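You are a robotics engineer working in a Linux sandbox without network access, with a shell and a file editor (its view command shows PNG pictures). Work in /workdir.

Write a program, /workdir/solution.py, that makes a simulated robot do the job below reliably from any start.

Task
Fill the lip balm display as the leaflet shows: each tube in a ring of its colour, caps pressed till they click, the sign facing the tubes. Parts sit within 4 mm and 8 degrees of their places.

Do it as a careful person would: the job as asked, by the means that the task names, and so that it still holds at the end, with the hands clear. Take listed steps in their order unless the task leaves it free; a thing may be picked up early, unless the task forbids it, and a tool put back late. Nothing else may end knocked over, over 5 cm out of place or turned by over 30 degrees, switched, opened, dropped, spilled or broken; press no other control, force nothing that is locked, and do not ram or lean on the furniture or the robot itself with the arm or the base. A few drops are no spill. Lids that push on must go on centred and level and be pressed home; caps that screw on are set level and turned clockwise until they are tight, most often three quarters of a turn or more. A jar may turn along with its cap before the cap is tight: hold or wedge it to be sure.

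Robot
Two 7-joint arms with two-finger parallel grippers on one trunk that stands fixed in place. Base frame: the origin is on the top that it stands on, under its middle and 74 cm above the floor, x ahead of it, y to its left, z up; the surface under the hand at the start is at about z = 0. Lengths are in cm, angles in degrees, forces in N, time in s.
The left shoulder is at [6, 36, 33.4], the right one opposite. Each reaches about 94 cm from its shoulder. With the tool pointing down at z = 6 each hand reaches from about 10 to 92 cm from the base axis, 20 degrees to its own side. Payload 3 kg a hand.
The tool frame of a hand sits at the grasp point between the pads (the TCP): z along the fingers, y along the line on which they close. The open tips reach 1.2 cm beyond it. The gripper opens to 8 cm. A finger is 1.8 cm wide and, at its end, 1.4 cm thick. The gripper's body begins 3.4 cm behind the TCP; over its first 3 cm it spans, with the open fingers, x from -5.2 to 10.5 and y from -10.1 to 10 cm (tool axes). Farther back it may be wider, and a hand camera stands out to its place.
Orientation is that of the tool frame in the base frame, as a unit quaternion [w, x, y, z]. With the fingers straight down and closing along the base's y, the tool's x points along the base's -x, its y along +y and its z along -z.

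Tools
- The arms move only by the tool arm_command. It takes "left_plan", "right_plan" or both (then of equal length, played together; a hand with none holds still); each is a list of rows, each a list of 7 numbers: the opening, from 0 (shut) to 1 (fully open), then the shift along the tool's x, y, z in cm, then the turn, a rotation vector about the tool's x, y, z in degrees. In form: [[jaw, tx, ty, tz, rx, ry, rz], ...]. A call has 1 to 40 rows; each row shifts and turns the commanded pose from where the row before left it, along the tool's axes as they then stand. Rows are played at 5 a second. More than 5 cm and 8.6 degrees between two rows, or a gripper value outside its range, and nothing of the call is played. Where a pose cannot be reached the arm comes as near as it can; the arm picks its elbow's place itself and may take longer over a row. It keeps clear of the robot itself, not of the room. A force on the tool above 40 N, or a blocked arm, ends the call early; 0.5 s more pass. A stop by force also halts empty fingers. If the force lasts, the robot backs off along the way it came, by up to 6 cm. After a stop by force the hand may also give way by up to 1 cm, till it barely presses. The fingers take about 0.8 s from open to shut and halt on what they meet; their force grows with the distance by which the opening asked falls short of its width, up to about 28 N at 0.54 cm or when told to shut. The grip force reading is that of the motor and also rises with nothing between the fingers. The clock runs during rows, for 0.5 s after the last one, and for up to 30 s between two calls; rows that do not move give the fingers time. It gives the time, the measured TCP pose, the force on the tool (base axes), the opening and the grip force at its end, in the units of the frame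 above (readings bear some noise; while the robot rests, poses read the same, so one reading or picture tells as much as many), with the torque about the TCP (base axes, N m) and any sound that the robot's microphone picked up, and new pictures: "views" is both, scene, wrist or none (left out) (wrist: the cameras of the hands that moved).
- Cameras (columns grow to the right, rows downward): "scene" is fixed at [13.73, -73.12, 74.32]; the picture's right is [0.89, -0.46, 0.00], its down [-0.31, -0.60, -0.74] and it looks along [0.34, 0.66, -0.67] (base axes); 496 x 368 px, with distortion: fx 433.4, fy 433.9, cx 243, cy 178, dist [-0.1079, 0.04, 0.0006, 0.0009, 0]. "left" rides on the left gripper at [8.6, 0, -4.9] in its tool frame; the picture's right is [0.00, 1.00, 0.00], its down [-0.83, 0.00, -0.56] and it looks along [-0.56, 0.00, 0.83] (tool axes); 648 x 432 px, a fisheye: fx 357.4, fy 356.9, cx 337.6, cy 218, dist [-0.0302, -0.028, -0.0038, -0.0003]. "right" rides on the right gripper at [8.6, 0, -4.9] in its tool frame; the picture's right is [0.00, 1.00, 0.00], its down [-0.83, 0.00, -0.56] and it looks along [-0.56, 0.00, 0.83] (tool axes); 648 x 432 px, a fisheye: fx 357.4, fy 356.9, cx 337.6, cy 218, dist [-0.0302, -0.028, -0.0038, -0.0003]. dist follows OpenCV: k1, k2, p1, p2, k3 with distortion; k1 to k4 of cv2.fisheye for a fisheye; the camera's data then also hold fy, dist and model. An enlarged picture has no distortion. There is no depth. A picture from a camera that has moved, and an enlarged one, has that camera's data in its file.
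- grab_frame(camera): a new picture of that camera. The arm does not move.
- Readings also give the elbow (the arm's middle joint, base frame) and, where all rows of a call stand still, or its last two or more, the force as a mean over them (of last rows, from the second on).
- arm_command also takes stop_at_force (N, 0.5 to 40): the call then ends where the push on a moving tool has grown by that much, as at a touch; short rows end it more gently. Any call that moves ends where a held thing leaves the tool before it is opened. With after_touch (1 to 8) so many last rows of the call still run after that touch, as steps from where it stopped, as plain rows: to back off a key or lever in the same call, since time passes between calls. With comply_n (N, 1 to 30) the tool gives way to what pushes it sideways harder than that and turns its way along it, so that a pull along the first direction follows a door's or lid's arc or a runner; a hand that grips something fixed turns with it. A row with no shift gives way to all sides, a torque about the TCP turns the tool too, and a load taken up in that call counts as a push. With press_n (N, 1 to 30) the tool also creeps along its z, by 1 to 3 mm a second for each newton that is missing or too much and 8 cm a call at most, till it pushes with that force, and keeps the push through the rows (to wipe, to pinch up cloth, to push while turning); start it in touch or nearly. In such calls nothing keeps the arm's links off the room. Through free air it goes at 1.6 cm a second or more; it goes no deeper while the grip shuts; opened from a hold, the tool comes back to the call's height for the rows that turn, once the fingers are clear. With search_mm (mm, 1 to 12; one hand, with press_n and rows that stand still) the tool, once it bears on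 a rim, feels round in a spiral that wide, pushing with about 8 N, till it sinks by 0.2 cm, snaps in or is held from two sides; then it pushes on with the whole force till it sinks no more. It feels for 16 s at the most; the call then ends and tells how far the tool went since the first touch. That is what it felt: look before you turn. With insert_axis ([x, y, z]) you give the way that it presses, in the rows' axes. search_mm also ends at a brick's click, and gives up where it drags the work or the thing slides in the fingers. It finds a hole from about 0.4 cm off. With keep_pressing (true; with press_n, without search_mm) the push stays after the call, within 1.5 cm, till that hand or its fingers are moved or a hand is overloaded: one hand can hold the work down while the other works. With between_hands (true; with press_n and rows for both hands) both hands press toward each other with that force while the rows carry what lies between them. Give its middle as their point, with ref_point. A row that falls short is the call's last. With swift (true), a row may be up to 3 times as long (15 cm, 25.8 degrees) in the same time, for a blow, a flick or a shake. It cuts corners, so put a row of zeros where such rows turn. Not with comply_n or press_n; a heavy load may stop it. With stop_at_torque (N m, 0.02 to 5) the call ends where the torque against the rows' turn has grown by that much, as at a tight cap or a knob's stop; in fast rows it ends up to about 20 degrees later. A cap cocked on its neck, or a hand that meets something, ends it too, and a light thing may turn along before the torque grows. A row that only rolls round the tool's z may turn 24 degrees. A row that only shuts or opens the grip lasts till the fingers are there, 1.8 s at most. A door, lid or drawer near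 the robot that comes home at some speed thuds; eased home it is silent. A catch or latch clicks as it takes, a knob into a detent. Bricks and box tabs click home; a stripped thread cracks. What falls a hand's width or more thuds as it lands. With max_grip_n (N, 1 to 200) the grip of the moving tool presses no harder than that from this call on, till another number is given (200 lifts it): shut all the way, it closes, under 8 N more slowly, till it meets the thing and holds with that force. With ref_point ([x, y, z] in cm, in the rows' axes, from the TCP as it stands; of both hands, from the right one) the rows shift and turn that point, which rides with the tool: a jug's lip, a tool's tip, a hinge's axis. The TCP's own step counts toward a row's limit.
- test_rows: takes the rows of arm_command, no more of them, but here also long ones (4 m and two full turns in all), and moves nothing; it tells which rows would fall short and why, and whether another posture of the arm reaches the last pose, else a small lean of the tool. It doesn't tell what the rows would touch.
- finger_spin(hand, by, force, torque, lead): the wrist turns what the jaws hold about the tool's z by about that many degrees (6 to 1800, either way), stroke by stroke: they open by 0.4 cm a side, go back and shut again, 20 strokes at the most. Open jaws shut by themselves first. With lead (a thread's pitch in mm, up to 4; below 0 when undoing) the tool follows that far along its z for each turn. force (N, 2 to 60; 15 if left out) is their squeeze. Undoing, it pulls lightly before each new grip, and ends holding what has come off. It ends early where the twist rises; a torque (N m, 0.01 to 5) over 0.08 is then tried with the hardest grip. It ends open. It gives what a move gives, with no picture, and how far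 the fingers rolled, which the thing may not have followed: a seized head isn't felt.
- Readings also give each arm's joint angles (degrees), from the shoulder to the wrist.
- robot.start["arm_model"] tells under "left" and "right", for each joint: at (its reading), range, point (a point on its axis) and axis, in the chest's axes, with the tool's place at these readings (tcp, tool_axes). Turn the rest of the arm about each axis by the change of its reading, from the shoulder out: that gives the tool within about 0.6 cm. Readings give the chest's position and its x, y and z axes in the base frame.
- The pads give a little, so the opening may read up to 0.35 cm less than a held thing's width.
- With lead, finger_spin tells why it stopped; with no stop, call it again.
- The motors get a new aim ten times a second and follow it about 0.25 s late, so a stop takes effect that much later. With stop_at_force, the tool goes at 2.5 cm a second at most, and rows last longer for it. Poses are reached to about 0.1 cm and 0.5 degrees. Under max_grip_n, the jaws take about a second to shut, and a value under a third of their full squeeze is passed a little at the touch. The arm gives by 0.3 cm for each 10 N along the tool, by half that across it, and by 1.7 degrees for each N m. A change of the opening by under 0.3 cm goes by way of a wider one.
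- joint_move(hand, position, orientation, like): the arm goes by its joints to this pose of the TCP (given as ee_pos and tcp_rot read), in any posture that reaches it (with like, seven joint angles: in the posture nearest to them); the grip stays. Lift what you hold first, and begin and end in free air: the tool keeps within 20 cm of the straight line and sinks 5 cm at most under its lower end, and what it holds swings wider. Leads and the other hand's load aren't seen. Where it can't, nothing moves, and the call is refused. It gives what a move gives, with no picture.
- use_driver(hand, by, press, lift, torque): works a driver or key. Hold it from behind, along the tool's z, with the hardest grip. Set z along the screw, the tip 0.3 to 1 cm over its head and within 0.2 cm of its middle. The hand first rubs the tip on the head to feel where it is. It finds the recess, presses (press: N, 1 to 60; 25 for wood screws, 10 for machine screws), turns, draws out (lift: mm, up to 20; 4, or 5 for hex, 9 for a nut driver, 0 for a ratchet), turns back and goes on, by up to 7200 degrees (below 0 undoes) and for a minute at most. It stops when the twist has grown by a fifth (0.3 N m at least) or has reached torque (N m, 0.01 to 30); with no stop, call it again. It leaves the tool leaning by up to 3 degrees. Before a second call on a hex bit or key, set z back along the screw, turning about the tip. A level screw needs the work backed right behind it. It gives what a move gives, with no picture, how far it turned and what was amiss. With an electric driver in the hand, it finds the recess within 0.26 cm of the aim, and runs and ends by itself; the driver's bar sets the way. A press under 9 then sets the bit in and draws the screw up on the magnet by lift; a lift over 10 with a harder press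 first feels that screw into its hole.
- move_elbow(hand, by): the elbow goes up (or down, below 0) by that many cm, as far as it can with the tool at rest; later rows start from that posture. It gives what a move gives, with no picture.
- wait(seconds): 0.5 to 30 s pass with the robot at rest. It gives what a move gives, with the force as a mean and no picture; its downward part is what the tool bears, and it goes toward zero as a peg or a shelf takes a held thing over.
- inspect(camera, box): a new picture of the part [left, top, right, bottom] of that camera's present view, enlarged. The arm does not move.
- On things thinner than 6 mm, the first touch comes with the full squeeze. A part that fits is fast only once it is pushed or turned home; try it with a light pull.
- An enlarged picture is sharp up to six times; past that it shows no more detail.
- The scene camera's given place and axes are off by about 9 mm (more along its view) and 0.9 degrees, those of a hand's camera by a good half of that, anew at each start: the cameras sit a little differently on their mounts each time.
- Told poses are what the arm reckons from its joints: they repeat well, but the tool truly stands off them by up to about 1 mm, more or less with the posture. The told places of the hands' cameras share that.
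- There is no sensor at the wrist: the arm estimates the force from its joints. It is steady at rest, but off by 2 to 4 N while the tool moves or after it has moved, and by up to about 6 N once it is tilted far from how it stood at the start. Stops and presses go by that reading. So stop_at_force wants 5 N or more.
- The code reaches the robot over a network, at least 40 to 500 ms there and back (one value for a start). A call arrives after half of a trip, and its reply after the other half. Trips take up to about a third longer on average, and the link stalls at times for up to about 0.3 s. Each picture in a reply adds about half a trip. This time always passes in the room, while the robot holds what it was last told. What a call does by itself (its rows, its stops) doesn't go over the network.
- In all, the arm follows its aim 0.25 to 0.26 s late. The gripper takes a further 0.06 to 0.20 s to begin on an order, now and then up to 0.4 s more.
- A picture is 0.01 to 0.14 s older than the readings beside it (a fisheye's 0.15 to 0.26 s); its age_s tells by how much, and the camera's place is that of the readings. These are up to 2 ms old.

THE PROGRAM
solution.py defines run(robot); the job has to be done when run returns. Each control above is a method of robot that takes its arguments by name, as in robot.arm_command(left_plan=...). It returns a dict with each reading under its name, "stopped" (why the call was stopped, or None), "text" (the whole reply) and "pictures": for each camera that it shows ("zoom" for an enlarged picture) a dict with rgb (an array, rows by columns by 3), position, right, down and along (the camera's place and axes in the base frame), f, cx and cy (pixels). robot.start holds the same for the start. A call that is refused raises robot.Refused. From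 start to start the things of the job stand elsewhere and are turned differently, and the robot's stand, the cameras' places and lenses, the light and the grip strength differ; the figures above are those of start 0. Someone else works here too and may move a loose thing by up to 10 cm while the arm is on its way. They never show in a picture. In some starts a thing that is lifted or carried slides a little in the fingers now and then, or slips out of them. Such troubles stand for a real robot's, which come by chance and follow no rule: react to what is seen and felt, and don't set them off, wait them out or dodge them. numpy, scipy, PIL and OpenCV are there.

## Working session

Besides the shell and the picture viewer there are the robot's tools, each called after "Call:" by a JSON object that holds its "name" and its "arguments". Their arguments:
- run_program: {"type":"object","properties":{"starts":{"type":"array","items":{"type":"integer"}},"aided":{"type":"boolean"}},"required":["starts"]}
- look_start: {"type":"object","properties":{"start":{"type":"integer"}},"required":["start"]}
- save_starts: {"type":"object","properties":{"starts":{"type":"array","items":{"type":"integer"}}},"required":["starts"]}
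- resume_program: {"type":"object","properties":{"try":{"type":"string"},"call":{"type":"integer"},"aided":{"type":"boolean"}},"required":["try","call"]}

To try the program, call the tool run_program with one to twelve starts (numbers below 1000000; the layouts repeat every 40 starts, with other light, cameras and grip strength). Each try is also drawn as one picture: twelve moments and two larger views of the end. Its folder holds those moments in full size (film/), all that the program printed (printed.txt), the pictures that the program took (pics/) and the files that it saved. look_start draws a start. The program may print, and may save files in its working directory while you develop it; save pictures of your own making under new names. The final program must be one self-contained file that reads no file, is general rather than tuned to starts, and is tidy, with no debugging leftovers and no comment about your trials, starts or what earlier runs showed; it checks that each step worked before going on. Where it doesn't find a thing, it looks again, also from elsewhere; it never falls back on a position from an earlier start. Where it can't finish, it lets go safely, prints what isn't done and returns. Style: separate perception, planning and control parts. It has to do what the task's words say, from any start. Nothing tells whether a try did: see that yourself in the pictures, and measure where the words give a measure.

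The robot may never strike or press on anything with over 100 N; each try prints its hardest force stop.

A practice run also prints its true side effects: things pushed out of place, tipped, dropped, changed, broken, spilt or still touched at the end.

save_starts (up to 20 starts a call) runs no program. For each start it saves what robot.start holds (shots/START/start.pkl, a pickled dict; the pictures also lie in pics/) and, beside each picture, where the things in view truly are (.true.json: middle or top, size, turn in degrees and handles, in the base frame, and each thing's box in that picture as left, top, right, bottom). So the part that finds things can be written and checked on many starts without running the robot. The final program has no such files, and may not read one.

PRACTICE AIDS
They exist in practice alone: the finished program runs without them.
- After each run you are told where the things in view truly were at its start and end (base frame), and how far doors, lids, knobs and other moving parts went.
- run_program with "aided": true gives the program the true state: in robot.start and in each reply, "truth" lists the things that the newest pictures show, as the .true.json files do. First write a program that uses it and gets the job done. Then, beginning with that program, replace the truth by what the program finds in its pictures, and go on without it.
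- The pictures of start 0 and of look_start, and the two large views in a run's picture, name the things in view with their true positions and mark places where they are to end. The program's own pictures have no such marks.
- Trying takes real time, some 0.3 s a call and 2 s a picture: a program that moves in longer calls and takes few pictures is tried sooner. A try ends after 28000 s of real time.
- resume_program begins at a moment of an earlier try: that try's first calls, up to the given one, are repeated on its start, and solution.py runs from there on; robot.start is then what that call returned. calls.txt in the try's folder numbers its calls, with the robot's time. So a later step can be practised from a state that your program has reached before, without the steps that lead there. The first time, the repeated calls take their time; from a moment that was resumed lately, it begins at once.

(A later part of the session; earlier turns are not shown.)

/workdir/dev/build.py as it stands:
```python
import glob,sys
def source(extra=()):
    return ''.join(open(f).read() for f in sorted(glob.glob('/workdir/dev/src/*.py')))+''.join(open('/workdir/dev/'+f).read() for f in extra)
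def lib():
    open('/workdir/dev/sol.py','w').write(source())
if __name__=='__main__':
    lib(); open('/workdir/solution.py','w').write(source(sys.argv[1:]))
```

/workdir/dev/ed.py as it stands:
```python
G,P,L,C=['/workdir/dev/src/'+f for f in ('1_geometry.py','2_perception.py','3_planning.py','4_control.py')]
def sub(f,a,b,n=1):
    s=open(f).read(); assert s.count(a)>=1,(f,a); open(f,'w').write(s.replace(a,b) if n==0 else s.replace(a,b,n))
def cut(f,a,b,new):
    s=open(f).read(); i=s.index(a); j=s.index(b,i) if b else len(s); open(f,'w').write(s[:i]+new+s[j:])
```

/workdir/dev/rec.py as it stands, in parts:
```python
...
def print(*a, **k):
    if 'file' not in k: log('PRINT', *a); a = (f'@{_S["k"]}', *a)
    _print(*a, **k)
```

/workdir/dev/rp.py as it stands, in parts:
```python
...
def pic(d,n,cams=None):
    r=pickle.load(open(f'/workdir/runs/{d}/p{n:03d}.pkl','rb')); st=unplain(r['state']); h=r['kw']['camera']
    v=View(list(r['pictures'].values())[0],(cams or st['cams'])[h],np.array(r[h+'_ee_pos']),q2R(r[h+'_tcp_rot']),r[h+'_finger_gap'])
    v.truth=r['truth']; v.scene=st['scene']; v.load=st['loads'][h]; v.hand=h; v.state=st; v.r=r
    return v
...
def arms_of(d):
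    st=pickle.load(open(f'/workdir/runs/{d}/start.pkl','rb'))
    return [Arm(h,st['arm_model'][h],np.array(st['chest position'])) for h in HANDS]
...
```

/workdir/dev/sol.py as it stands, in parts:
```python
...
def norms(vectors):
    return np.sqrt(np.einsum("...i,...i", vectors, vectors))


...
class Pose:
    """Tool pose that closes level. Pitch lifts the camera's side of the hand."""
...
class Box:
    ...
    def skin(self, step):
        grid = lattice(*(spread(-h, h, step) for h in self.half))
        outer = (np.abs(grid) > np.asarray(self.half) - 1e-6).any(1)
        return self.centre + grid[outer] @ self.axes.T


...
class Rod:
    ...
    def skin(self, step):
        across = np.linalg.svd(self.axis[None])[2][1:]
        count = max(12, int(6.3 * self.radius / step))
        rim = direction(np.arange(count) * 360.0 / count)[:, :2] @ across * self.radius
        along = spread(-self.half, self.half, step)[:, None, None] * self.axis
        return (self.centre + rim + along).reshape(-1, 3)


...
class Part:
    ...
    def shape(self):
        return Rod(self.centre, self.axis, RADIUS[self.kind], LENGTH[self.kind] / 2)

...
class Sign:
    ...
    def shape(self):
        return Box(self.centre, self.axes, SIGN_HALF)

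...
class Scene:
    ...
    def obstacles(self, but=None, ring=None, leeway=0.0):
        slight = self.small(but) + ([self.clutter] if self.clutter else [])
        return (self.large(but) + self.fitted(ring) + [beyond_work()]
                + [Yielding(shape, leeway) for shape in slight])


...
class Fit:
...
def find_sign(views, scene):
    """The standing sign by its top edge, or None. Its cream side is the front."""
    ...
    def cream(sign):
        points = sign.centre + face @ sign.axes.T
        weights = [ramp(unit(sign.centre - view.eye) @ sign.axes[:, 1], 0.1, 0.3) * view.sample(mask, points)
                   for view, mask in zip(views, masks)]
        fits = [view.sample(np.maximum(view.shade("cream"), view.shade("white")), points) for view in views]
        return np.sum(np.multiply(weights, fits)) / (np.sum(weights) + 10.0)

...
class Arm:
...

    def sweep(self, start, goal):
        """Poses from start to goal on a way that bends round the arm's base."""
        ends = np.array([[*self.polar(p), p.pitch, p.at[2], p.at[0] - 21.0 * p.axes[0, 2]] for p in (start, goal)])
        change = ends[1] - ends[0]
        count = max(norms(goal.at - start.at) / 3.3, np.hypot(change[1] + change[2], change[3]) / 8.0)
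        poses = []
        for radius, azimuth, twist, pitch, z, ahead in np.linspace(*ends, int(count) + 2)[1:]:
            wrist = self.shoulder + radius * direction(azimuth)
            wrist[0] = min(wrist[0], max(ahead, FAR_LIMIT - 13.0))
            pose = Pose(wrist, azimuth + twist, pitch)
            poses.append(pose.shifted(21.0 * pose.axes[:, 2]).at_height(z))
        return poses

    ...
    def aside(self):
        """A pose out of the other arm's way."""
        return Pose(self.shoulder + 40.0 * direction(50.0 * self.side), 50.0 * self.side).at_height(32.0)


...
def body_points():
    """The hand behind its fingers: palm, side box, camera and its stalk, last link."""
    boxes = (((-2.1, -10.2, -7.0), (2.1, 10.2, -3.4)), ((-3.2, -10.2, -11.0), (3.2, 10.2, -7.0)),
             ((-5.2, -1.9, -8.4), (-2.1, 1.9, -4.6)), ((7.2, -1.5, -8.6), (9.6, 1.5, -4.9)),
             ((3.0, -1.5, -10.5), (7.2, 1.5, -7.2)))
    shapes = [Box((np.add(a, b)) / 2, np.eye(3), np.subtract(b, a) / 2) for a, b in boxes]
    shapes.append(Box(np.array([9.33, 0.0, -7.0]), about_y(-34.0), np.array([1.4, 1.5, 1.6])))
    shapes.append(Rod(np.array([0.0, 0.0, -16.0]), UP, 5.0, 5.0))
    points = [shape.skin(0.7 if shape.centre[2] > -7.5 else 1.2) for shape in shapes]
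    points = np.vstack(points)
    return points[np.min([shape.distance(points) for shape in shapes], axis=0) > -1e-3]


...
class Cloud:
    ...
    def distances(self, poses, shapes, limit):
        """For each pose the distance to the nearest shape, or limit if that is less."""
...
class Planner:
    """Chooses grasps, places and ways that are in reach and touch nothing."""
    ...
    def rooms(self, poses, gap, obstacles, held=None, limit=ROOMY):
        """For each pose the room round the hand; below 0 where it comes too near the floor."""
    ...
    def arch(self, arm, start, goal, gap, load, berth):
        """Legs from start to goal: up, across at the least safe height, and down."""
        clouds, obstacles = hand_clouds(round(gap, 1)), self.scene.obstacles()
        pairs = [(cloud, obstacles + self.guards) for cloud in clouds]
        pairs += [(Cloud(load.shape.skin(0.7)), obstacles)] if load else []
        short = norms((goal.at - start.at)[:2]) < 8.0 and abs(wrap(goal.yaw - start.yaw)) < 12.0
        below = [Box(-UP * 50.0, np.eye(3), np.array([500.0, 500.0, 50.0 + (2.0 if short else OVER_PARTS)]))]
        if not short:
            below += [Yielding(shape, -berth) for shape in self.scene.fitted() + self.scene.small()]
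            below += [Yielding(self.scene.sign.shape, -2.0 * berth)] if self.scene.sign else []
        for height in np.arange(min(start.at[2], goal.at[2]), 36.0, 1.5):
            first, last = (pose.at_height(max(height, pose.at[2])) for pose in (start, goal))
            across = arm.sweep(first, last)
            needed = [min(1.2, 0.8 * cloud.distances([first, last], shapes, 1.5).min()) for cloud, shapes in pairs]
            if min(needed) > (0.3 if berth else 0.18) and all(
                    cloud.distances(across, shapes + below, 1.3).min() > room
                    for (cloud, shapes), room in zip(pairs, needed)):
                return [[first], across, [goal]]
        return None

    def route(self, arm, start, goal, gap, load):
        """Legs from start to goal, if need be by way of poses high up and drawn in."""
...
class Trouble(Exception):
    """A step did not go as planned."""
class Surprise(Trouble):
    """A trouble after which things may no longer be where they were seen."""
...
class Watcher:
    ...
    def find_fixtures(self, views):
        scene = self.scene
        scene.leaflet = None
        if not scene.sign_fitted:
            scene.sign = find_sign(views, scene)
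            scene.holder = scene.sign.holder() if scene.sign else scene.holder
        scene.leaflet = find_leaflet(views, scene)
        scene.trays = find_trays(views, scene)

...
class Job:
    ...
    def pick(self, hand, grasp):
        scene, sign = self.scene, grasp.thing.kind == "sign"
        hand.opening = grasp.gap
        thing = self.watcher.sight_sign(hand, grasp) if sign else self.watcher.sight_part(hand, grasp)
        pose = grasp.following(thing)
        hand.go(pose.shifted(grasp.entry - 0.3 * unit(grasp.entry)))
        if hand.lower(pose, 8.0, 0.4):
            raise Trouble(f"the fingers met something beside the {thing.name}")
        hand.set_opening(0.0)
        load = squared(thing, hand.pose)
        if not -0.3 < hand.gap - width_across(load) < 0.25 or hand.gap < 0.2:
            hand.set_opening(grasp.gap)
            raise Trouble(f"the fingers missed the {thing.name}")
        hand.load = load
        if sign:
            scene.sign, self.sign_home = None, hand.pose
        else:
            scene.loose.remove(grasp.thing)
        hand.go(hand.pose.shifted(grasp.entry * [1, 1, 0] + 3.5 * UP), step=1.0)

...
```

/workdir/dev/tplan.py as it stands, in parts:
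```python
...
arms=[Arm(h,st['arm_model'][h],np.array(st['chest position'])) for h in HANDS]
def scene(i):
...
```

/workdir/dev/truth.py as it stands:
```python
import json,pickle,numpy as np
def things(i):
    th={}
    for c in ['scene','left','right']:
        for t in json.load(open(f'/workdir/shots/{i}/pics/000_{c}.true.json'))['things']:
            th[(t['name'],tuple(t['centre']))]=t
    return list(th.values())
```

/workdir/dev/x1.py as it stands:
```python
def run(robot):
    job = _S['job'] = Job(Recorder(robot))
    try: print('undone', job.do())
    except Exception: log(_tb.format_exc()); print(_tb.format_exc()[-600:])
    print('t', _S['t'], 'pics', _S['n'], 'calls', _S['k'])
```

```bash
cd /workdir/dev; export OMP_NUM_THREADS=1; grep -n "measure_sign\|look_every\|get_to_know" ../runs/020_start222/log.txt | cut -c1-140 | head -24; echo; grep -n "measure_sign\|look_every" ../runs/020_start215/log.txt | cut -c1-140 | head; grep -n -m1 -B6 -A3 "stops so far" ../runs/020_start215/log.txt | cut -c1-230; sed -n '/^def sign_outline/,/^def largest_patch/p' src/2_perception.py; python - <<'EOF'
from rp import *
for d,n in (('020_start215',92),('020_start222',57),('020_start222',73)):
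    s=pic(d,n).scene; print(d,n,s.sign and (s.sign.centre,s.sign.yaw))
EOF
```

```text
1:get_to_know @0
30:    measure_sign [43.73 18.6   6.95] -84.5 sup 0.46 err [-0.27 -0.7   0.45] yaw -85.0 tilt 0
31:    measure_sign [ 34.01 -24.73   6.5 ] 175.7 sup 0.22 err [ -9.99 -44.03   0.  ] yaw -85.0 tilt 0
32:    measure_sign [ 26.14 -60.84   6.5 ] 176.7 sup 0.22 err [-17.86 -80.14  -0.  ] yaw -85.0 tilt 0
33:    measure_sign [ 37.46 -52.71   6.53] 175.5 sup 0.13 err [ -6.54 -72.01   0.03] yaw -85.0 tilt 0
56:    measure_sign [43.99 19.24  6.55] -84.8 sup 0.68 err [-0.01 -0.06  0.05] yaw -85.0 tilt 0
57:    measure_sign [ 33.6  -25.18   6.45] -5.1 sup 0.21 err [-10.4  -44.48  -0.05] yaw -85.0 tilt 0
58:    measure_sign [ 38.83 -25.13   6.49] 175.8 sup 0.15 err [ -5.17 -44.43  -0.01] yaw -85.0 tilt 0
59:    measure_sign [28.74 46.95  6.48] 0.4 sup 0.10 err [-15.26  27.65  -0.02] yaw -85.0 tilt 0
326:look_everywhere @226
407:    measure_sign [44.02 19.28  6.5 ] -84.2 sup 0.45 err [ 0.02 -0.12  0.  ] yaw -85.0 tilt 1
408:    measure_sign [ 32.6  -45.11   6.44] 176.2 sup 0.16 err [-11.4  -64.51  -0.06] yaw -85.0 tilt 1
409:    measure_sign [29.4  44.41  6.52] 0.2 sup 0.27 err [-14.6   25.01   0.02] yaw -85.0 tilt 1
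410:    measure_sign [ 27.95 -60.94   6.51] 178.6 sup 0.28 err [-16.05 -80.34   0.01] yaw -85.0 tilt 1
459:look_everywhere @284
541:    measure_sign [44.7  17.97  6.52] -89.2 sup 0.73 err [ 0.   -0.03  0.02] yaw -89.0 tilt 0
542:    measure_sign [37.49 13.    6.44] -1.9 sup 0.29 err [-7.21 -5.   -0.06] yaw -89.0 tilt 0
543:    measure_sign [37.82  0.08  6.41] -178.1 sup 0.22 err [ -6.88 -17.92  -0.09] yaw -89.0 tilt 0
544:    measure_sign [ 27.84 -62.99   6.48] 179.0 sup 0.23 err [-16.86 -80.99  -0.02] yaw -89.0 tilt 0
889:    measure_sign [44.59 17.95  6.47] -88.9 sup 0.82 err [-0.11 -0.05 -0.03] yaw -89.0 tilt 0

30:    measure_sign [42.99 23.83  6.34] -89.1 sup 0.33 err [-0.51  0.33 -0.16] yaw -90.0 tilt 0
31:    measure_sign [43.33 29.17  6.4 ] -93.5 sup 0.23 err [-0.17  5.67 -0.1 ] yaw -90.0 tilt 0
32:    measure_sign [ 27.65 -58.27   6.48] 179.4 sup 0.20 err [-15.85 -81.77  -0.02] yaw -90.0 tilt 0
33:    measure_sign [ 31.24 -58.12   6.44] 178.9 sup 0.26 err [-12.26 -81.62  -0.06] yaw -90.0 tilt 0
55:    measure_sign [43.54 23.46  6.61] -89.9 sup 0.71 err [ 0.04 -0.04  0.11] yaw -90.0 tilt 0
56:    measure_sign [30.08 50.3   6.47] 0.7 sup 0.14 err [-13.42  26.8   -0.03] yaw -90.0 tilt 0
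57:    measure_sign [43.87 28.73  6.55] -94.0 sup 0.21 err [0.37 5.23 0.05] yaw -90.0 tilt 0
58:    measure_sign [ 48.99 -22.19   6.58] -92.7 sup 0.19 err [  5.49 -45.69   0.08] yaw -90.0 tilt 0
684:    measure_sign [43.53 23.64  6.53] -90.2 sup 0.93 err [0.03 0.04 0.03] yaw -90.0 tilt 0
366-  #250 p066 [201, 158, 475, 432]
367-    measure_load [-0.01  0.01  0.57] 0.4 d [-0.01  0.01 -0.01] 0.2 sup 0.91 err [ 0.1  -0.07 -0.13] yaw 162.0 tilt 0 own 0.4
368-    measure_part orange tube [19.05 -4.99  5.91] d [-0.01  0.01  0.01] sup 0.91 err [ 0.05 -0.09 -0.09] yaw 91.0 tilt 0
369-  #251 t422 arm r 3  [19.11, -4.98, 11.32] F [1.0, 1.3, 1.9] g 1.57 q [21, -9, 52, 167, 23, 20, -85]
370-  #252 t423 arm r 3  [19.03, -4.95, 10.89] F [0.2, 1.3, 1.2] g 1.57 q [20, -8, 53, 167, 22, 19, -84]
371-  #253 t426 arm r 9 {'stop_at_force': 9.0} [19.12, -5.01, 9.42] F [1.9, 1.1, 0.2] g 1.57 q [15, -3, 55, 167, 12, 14, -77]
372:  #254 t428 arm r 6  [19.16, -4.69, 9.11] F [-2.1, -1.5, 6.0] g 1.59 q [12, -1, 56, 166, 5, 14, -72] heard: snap stops so far: 1, the hardest at 47 N stopped in row 6 (right hand): the force on the tool passed its limit at 47 
373-  #255 t429 arm r 2  [19.12, -4.81, 9.26] F [-0.3, 2.1, 0.6] g 2.27 q [13, -2, 56, 167, 8, 14, -74] stops so far: 1, the hardest at 47 N
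374-  #256 t431 arm r 6  [19.1, -4.79, 14.26] F [0.5, 1.6, 0.9] g 2.27 q [26, -18, 49, 166, 29, 29, -89] stops so far: 1, the hardest at 47 N
375-confirm @256
def sign_outline(sign, eye, across=5):
    """The sign's edges that show from eye, and the rim of its flower."""
    local_eye = (eye - sign.centre) @ sign.axes
    pieces = []
    for k, first, second in product(range(3), (-1, 1), (-1, 1)):
        i, j = (k + 1) % 3, (k + 2) % 3
        line = np.zeros((across if k == 1 else 30, 3))
        line[:, k] = np.linspace(-1.0, 1.0, len(line)) * (0.5 if k == 1 else 0.95)
        line[:, i], line[:, j] = first, second
        shown = first * local_eye[i] > SIGN_HALF[i] or second * local_eye[j] > SIGN_HALF[j]
        pieces.append((line * SIGN_HALF, np.tile(np.eye(3)[k], (len(line), 1)), np.full(len(line), shown)))
    flower = circle(np.array([0.0, -SIGN_HALF[1], FLOWER_HEIGHT]), *np.eye(3)[::2], FLOWER_RADIUS, 32)
    pieces.append((*flower, np.full(32, unit(local_eye)[1] < -0.2)))
    points, tangents, facing = (np.concatenate(arrays) for arrays in zip(*pieces))
    return sign.centre + points @ sign.axes.T, tangents @ sign.axes.T, facing


def edge_field(views, masks, z):
    """At each cell of a level, the edge that the views agree on, as a complex number of twice its angle."""
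    plane = Grid.plane(z)
    total, count = np.zeros(Grid.SHAPE, complex), np.zeros(Grid.SHAPE)
    for view, mask in zip(views, masks):
        level = view.sample(np.dstack([cv2.GaussianBlur(view.tone, (0, 0), 1.5), mask]), plane)
        along_x, along_y = np.gradient(level[..., :3], axis=(0, 1))
        square = ((along_y - 1j * along_x) ** 2).sum(-1)
        total += level[..., 3] * square / (np.abs(square) + 0.04 ** 2)
        count += level[..., 3]
    return total / (count + 1.5)


def find_sign(views, scene):
    """The standing sign by its top edge, or None. Its cream side is the front."""
    known = scene.robot + scene.block.shapes() + scene.fitted()
    masks = [view.open_to(known) for view in views]
    level = TRAY_FLOOR + SIGN_HALF[2]
    edges = edge_field(views, masks, level + SIGN_HALF[2])
    local = np.moveaxis(np.mgrid[-34:35, -34:35], 0, -1) * Grid.STEP
    best, turn = np.full(Grid.SHAPE, -1.0), np.zeros(Grid.SHAPE)
    for yaw in np.arange(0.0, 180.0, 3.0):
        along, across = np.moveaxis(np.abs(local @ about_z(yaw)[:2, :2]), -1, 0)
        kernel = ramp(across, 0.4, 0.15) * np.select([along < SIGN_HALF[0], along < SIGN_HALF[0] + 1.5], [1.0, -1.0])
        aligned = (edges * np.exp(-2j * np.radians(yaw))).real.astype(np.float32)
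        score = cv2.filter2D(aligned, -1, kernel / kernel.clip(0).sum(), borderType=cv2.BORDER_CONSTANT)
        best, turn = np.maximum(best, score), np.where(score > best, yaw, turn)
    peaks = sorted(map(tuple, np.argwhere(best == ndimage.maximum_filter(best, 17))), key=lambda cell: -best[cell])
    face = lattice(np.arange(-6.0, 6.1, 1.0), [-SIGN_HALF[1]], np.arange(-2.0, 5.6, 1.0))

    def cream(sign):
        points = sign.centre + face @ sign.axes.T
        weights = [ramp(unit(sign.centre - view.eye) @ sign.axes[:, 1], 0.1, 0.3) * view.sample(mask, points)
                   for view, mask in zip(views, masks)]
        fits = [view.sample(np.maximum(view.shade("cream"), view.shade("white")), points) for view in views]
        return np.sum(np.multiply(weights, fits)) / (np.sum(weights) + 10.0)

    found = []
    for cell in peaks[:4]:
        sides = [Sign(np.array([*Grid.point(cell), level]), about_z(turn[cell] + flip)) for flip in (0.0, 180.0)]
        sign, support = measure_sign(views, max(sides, key=cream), known)
        if support > 0.45 and cream(sign) > 0.15:
            found.append((support + best[cell], sign))
    return max(found, key=lambda pair: pair[0])[1] if found else None


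def measure_sign(views, sign, blockers):
    """Refine the sign that stands in its holder."""
    def at(values):
        return Sign(values[:3], about_z(values[3]))

    fit = fit_outline(views, lambda values, view: sign_outline(at(values), view.eye), [*sign.centre, sign.yaw],
                      [0.5, 0.5, 0.1, 2.0], blockers + [sign.holder()], (0.7, 0.4, 0.25, 0.15))
    return at(fit.values), fit.support


def lean_in_slot(views, seat, blockers):
    """How far the sign leans in its slot, or None where it is not there."""
    def outline(values, view):
        axes = about_z(seat.yaw + values[3]) @ turned([values[4], 0.0, 0.0])
        return sign_outline(Sign(seat.foot + seat.axes @ values[:3] + SIGN_HALF[2] * axes[:, 2], axes), view.eye)

    fit = max((fit_outline(views, outline, [0.0, 0.0, 0.0, 0.0, lean], [0.3, 0.05, 0.1, 0.3, 1.5], blockers,
                           (0.4, 0.25, 0.15, 0.1)) for lean in spread(-4.6, 4.6, 2.3)), key=lambda fit: fit.support)
    return abs(fit.values[4]) if fit.support > 0.45 and norms(fit.values[:3]) < 0.5 else None


# --- Trays, leaflet and clutter ---------------------------------------------------

def largest_patch(mask):
020_start215 92 (array([43.54, 23.46,  6.61]), -89.93386966856175)
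020_start222 57 (array([43.99, 19.24,  6.55]), -84.81379256082431)
020_start222 73 None
```

```bash
cd /workdir/dev; export OMP_NUM_THREADS=1; ./lg 020_start210 428 445 170 all | cut -c1-170 | grep -v "closed_end\|measure_part"; grep "^pick" ../runs/020_start210/log.txt | tail -4; grep "^pick" ../runs/020_start213/log.txt | tail -3;  grep "^pick" ../runs/020_start217/log.txt | tail -3; python - <<'EOF'
from rp import *
v=pic('020_start222',57); sc=v.scene; pl=Planner(arms_of('020_start222'),sc)
a=Pose(np.array([40.11,20.78,11.23]),10.); b=Pose(np.array([37.6,20.35,4.6]),10.)
legs=pl.arch(pl.arms[1],a,b,3.2,None,1.5); print([[p.at for p in l] for l in legs])
ps=[Pose(a.at+(b.at-a.at)*s,10.) for s in np.linspace(0,1,15)]; print(pl.rooms(ps,3.2,sc.obstacles()))
EOF
```

```text
  #428 t710 arm r 6  [29.57, 6.83, 12.46] F [2.1, 2.1, 1.7] g 2.28 q [26, 14, 34, 139, -14, 30, -65]
confirm @428
  #429 p104 [215, 130, 451, 366]
    height_in_seat white cap 0.02
attempt @429 cap 6
  #430 test right hand would fall short: row 15 (row 15: joint 6 at its end (1 is at the shoulder); short by 0.8 cm and 0.0 degrees; another posture of the arm reaches th
  #431 t733 arm r 9  [40.56, -1.5, 31.0] F [1.2, 0.9, -0.8] g 2.28 q [15, -10, 29, 132, 6, 57, -79]
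  #432 t739 arm r 24  [31.8, -66.63, 32.35] F [1.0, 0.5, 0.9] g 2.28 q [-41, -25, -8, 146, -5, 60, 4]
pick @433 left white cap [17.75 36.14  1.05] pose [18.27 35.84  2.76] 330 58.0 gap 3.2 cost 12.6
    find_parts
  #434 t743 arm l 15  [21.43, 34.04, 13.35] F [1.8, -2.7, -0.7] g 3.27 q [-32, -3, 51, 162, -8, 77, -6]
  #435 t745 arm l 9  [21.25, 34.19, 4.27] F [3.1, -1.9, 0.4] g 3.27 q [-30, 26, 39, 158, -31, 67, 15]
  #436 p105 [269, 205, 401, 337]
  #437 t747 arm l 3  [21.27, 34.31, 4.17] F [2.7, -2.2, 0.9] g 3.27 q [-30, 26, 39, 158, -31, 67, 15]
  #438 t750 arm l 10 {'stop_at_force': 8.0} [19.1, 35.55, 3.09] F [2.5, -2.4, 0.8] g 3.27 q [-30, 27, 36, 161, -35, 63, 17] stopped in row 9 (left hand): the force on the
PRINT the fingers met something beside the white cap
  #439 t751 arm l 6  [19.12, 35.52, 7.07] F [2.6, -1.5, 1.0] g 3.27 q [-33, 15, 44, 164, -25, 66, 8]
attempt @439 cap 6
  #440 t767 arm l 3  [19.13, 35.56, 10.13] F [2.4, -2.6, 0.4] g 3.27 q [-34, 4, 50, 166, -15, 70, 0]
  #441 t770 arm l 13  [44.0, 23.42, 30.91] F [0.5, -1.8, 0.9] g 3.27 q [-21, -30, 38, 146, 21, 60, -28]
  #442 t774 arm l 16  [31.68, 66.64, 32.13] F [1.6, -1.6, 1.6] g 3.27 q [-64, -26, 13, 146, 7, 59, -5]
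  #443 test right hand would fall short: row 12 (row 12: the arm would meet the robot's body; short by 0.4 cm and 0.0 degrees; another posture of the arm reaches the last
  #444 test right hand would fall short: row 16 (row 16: the arm would meet the other arm; short by 10.2 cm and 0.0 degrees; another posture of the arm reaches the last p
PRINT no white cap is in sight and in reach
look_everywhere @444
  #445 t803 arm l 20  [53.04, 30.01, 29.28] F [0.7, -0.7, 0.3] g 8.02 q [-26, -6, 42, 131, -28, 65, -60]
pick @433 left white cap [17.75 36.14  1.05] pose [18.27 35.84  2.76] 330 58.0 gap 3.2 cost 12.6
pick @482 right white cap [17.75 36.21  1.05] pose [18.62 36.21  2.55] 180 -35.0 gap 3.2 cost 15.7
pick @514 right white cap [34.   -1.9   1.05] pose [34.  -1.9  1.7] 100 0.0 gap 3.2 cost 0.2
pick @544 left sign [38.24 38.55  6.41] pose [38.24 38.5  10.21] -90 10.0 gap 2.0 cost 3.1
pick @413 left white cap [15.79 31.21  1.05] pose [16.36 31.01  2.76] 340 58.0 gap 3.2 cost 12.6
pick @437 left white cap [39.75 15.93  1.05] pose [39.75 15.93  1.7 ] 290 0.0 gap 3.2 cost 0.5
pick @462 left sign [38.45 35.31  6.56] pose [38.45 35.31 10.36] -86 0.0 gap 2.0 cost 1.3
pick @456 right white cap [16.82 32.5   1.05] pose [17.64 32.2   2.55] 160 -35.0 gap 3.2 cost 14.9
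pick @492 left white cap [43.96  1.93  1.05] pose [43.96  1.93  1.7 ] 200 0.0 gap 3.2 cost 0.1
pick @519 right sign [38.43 23.52  6.56] pose [38.43 23.52 10.36] 90 0.0 gap 2.0 cost 0.7
[[array([40.11, 20.78, 11.23])], [array([38.85, 20.58,  8.66]), array([37.6 , 20.35,  6.1 ])], [array([37.6 , 20.35,  4.6 ])]]
[ 1.3   1.3   1.3   1.3   1.3   0.91  0.43 -0.04 -0.2  -0.18  0.    0.18  0.36  0.54  0.73]
```

```bash
cd /workdir/dev; export OMP_NUM_THREADS=1; cat > tmp1.py <<'EOF'
from ed import *
sub(L,'''    def sweep(self, start, goal):
        """Poses from start to goal on a way that bends round the arm's base."""''','''    def sweep(self, start, goal, step=3.3):
        """Poses from start to goal, about a step apart, on a way that bends round the arm's base."""''')
sub(L,'''        count = max(norms(goal.at - start.at) / 3.3, np.hypot(change[1] + change[2], change[3]) / 8.0)''','''        count = max(norms(goal.at - start.at), np.hypot(change[1] + change[2], change[3]) / 2.4) / step''')
sub(L,'''    points = [shape.skin(0.7 if shape.centre[2] > -7.5 else 1.2) for shape in shapes]
    points = np.vstack(points)
''','''    points = np.vstack([shape.skin(0.7) for shape in shapes])
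''')
sub(L,'''            across = arm.sweep(first, last)
''','')
sub(L,'''                    cloud.distances(across, shapes + below, 1.3).min() > room
                    for (cloud, shapes), room in zip(pairs, needed)):
                return [[first], across, [goal]]''','''                    cloud.distances(arm.sweep(first, last, step), shapes + below, 1.3).min() > room
                    for step in (3.3, 0.6) for (cloud, shapes), room in zip(pairs, needed)):
                return [[first], arm.sweep(first, last), [goal]]''')
sub(C,'''            scene.sign = find_sign(views, scene)
''','''            scene.sign = find_sign(views, scene) or scene.sign
''')
sub(P,'''        if support > 0.45 and cream(sign) > 0.15:''','''        if support > 0.38 and cream(sign) > 0.15:''')
sub(C,'''            raise Trouble(f"the fingers met something beside the {thing.name}")''','''            raise Surprise(f"the hand met something beside the {thing.name}")''')
EOF
python tmp1.py; python - <<'EOF'
from rp import *
v=pic('020_start222',57); sc=v.scene; pl=Planner(arms_of('020_start222'),sc)
a=Pose(np.array([40.11,20.78,11.23]),10.); b=Pose(np.array([37.6,20.35,4.6]),10.)
t=time.time(); legs=pl.arch(pl.arms[1],a,b,3.2,None,1.5); print([[p.at for p in l] for l in legs],time.time()-t)
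t=time.time(); legs=pl.route(pl.arms[1],pl.arms[1].aside(),b,3.2,None); print(len(legs),time.time()-t, len(body_points()))
sc=pic('020_start215',92).scene; print(Planner(pl.arms,sc).rooms([Pose(np.array([39,23.75,2.2]),180.)],3.2,sc.obstacles(but=[p for p in sc.loose if abs(p.centre[0]-39)<.2][0])))
EOF
(python tplan.py $(seq 0 2 39) > a.txt &  python tplan.py $(seq 1 2 39) > b.txt; wait); cat a.txt b.txt | cut -c1-200
```

```text
[[array([40.11, 20.78, 11.23])], [array([38.85, 20.58, 10.16]), array([37.6 , 20.35,  9.1 ])], [array([37.6 , 20.35,  4.6 ])]] 0.050872802734375
3 0.1937403678894043 3067
[-0.06]
0 [c6 l[45.1 25.5]p-35>-35 c4.8] Sr0c0.7 7s
2 [c6 l[34.1  5.9]p0>0 c3.9] [c6 r[48. -2.]p45>-33 c0.0] Sl0c2.3 6s
4 l7 [c6 l[18.6 32.6]p50>0 c8.5] [c6 l[22.  2.]p45>-33 c0.1] Sl0c1.4 6s
6 Sl0c2.0 7s
8 r12 r6 l9 r5 Sl0c0.9 15s
10 [c6 r[18.  36.2]p-35>-35 c8.7] Sl10c4.4 13s
12 [t5 r[ 18.9 -44.8]p40>40 c4.0] r6 [c6 l[29.  34.9]p40>40 c6.3] Sr0c1.1 13s
14 l5 Sl0c3.0 4s
16 Sl0c1.4 4s
18 Sr0c0.6 5s
20 l7 l6 Sr0c0.9 6s
22 l5 Sr0c0.6 8s
24 l5 r5 l5 [c5 r[33.4 34. ]p-20>-20 c8.1] Sr0c1.4 17s
26 r5 l5 [c5 l[46.2 17.2]p-30>-30 c4.7] [c6 l[46.2 25.3]p-40>-34 c5.2] Sr0c1.9 18s
28 Sr0c1.1 6s
30 l5 l5 r9 Sl0c1.2 5s
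32 l7 r6 Sr0c0.3 9s
34 Sl0c2.1 4s
36 r5 r6 Sl0c2.1 6s
38 [t2 l[ 16.7 -30.5]p-45>-45 c7.4] l5 r6 [c6 l[20.7 34.5]p50>50 c7.2] Sr0c1.1 13s
{0.0: 210, -10.0: 17, 10.0: 11, 20.0: 6, -20.0: 20, 30.0: 10, -30.0: 3}
1 l9 Sr0c0.8 9s
3 r6 [c5 r[32.5 30.3]p0>0 c5.8] Sl0c2.2 13s
5 [c5 r[50. 23.]p0>0 c2.8] [c5 l[22.  0.]p45>-33 c0.5] [c6 l[41.8 37.1]p-40>-34 c6.0] Sl0c0.9 17s
7 l8 l7 r5 Sl0c1.4 12s
9 [t5 l[ 20.6 -34.5]p-40>-40 c4.6] r10 l5 Sr0c1.5 13s
11 r5 Sl0c2.2 7s
13 l5 [c5 r[34.9 34.9]p-20>-20 c8.8] [c6 l[16.  31.3]p58>58 c12.2] Sl0c1.9 32s
15 r5 r7 Sl0c0.9 9s
17 [t6 r[ 21.2 -37.9]p-45>-45 c4.6] l6 [c6 r[17.1 32.6]p-35>-35 c11.1] Sr0c1.1 18s
19 [c6 r[18.6 37.9]p-35>-35 c8.0] Sl0c1.3 8s
21 l6 r5 Sl0c2.3 9s
23 r5 [t6 l[ 20.9 -37.7]p-40>-40 c5.1] Sl0c0.7 8s
25 l5 r5 r5 [c6 r[23.1 20.5]p45>-33 c3.5] Sr0c0.7 5s
27 l5 r6 Sl0c1.0 6s
29 r6 Sr0c0.3 9s
31 r5 Sr0c0.9 13s
33 l14 r5 r7 Sr0c0.6 9s
35 l5 l7 Sl0c0.8 10s
37 l5 l7 r5 Sl0c1.0 10s
39 l5 l5 r5 l5 Sl0c0.9 10s
{0.0: 196, 30.0: 6, -10.0: 33, 20.0: 6, 10.0: 9, -30.0: 10, -20.0: 15}
```

```bash
cd /workdir/dev; export OMP_NUM_THREADS=1; python build.py rec.py x1.py; rm -rf ../runs/009_* ../runs/011_* ../runs/013_*; df -h /workdir | tail -1
```

```text
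/dev/vda        252G   12G   70G  14% /
```

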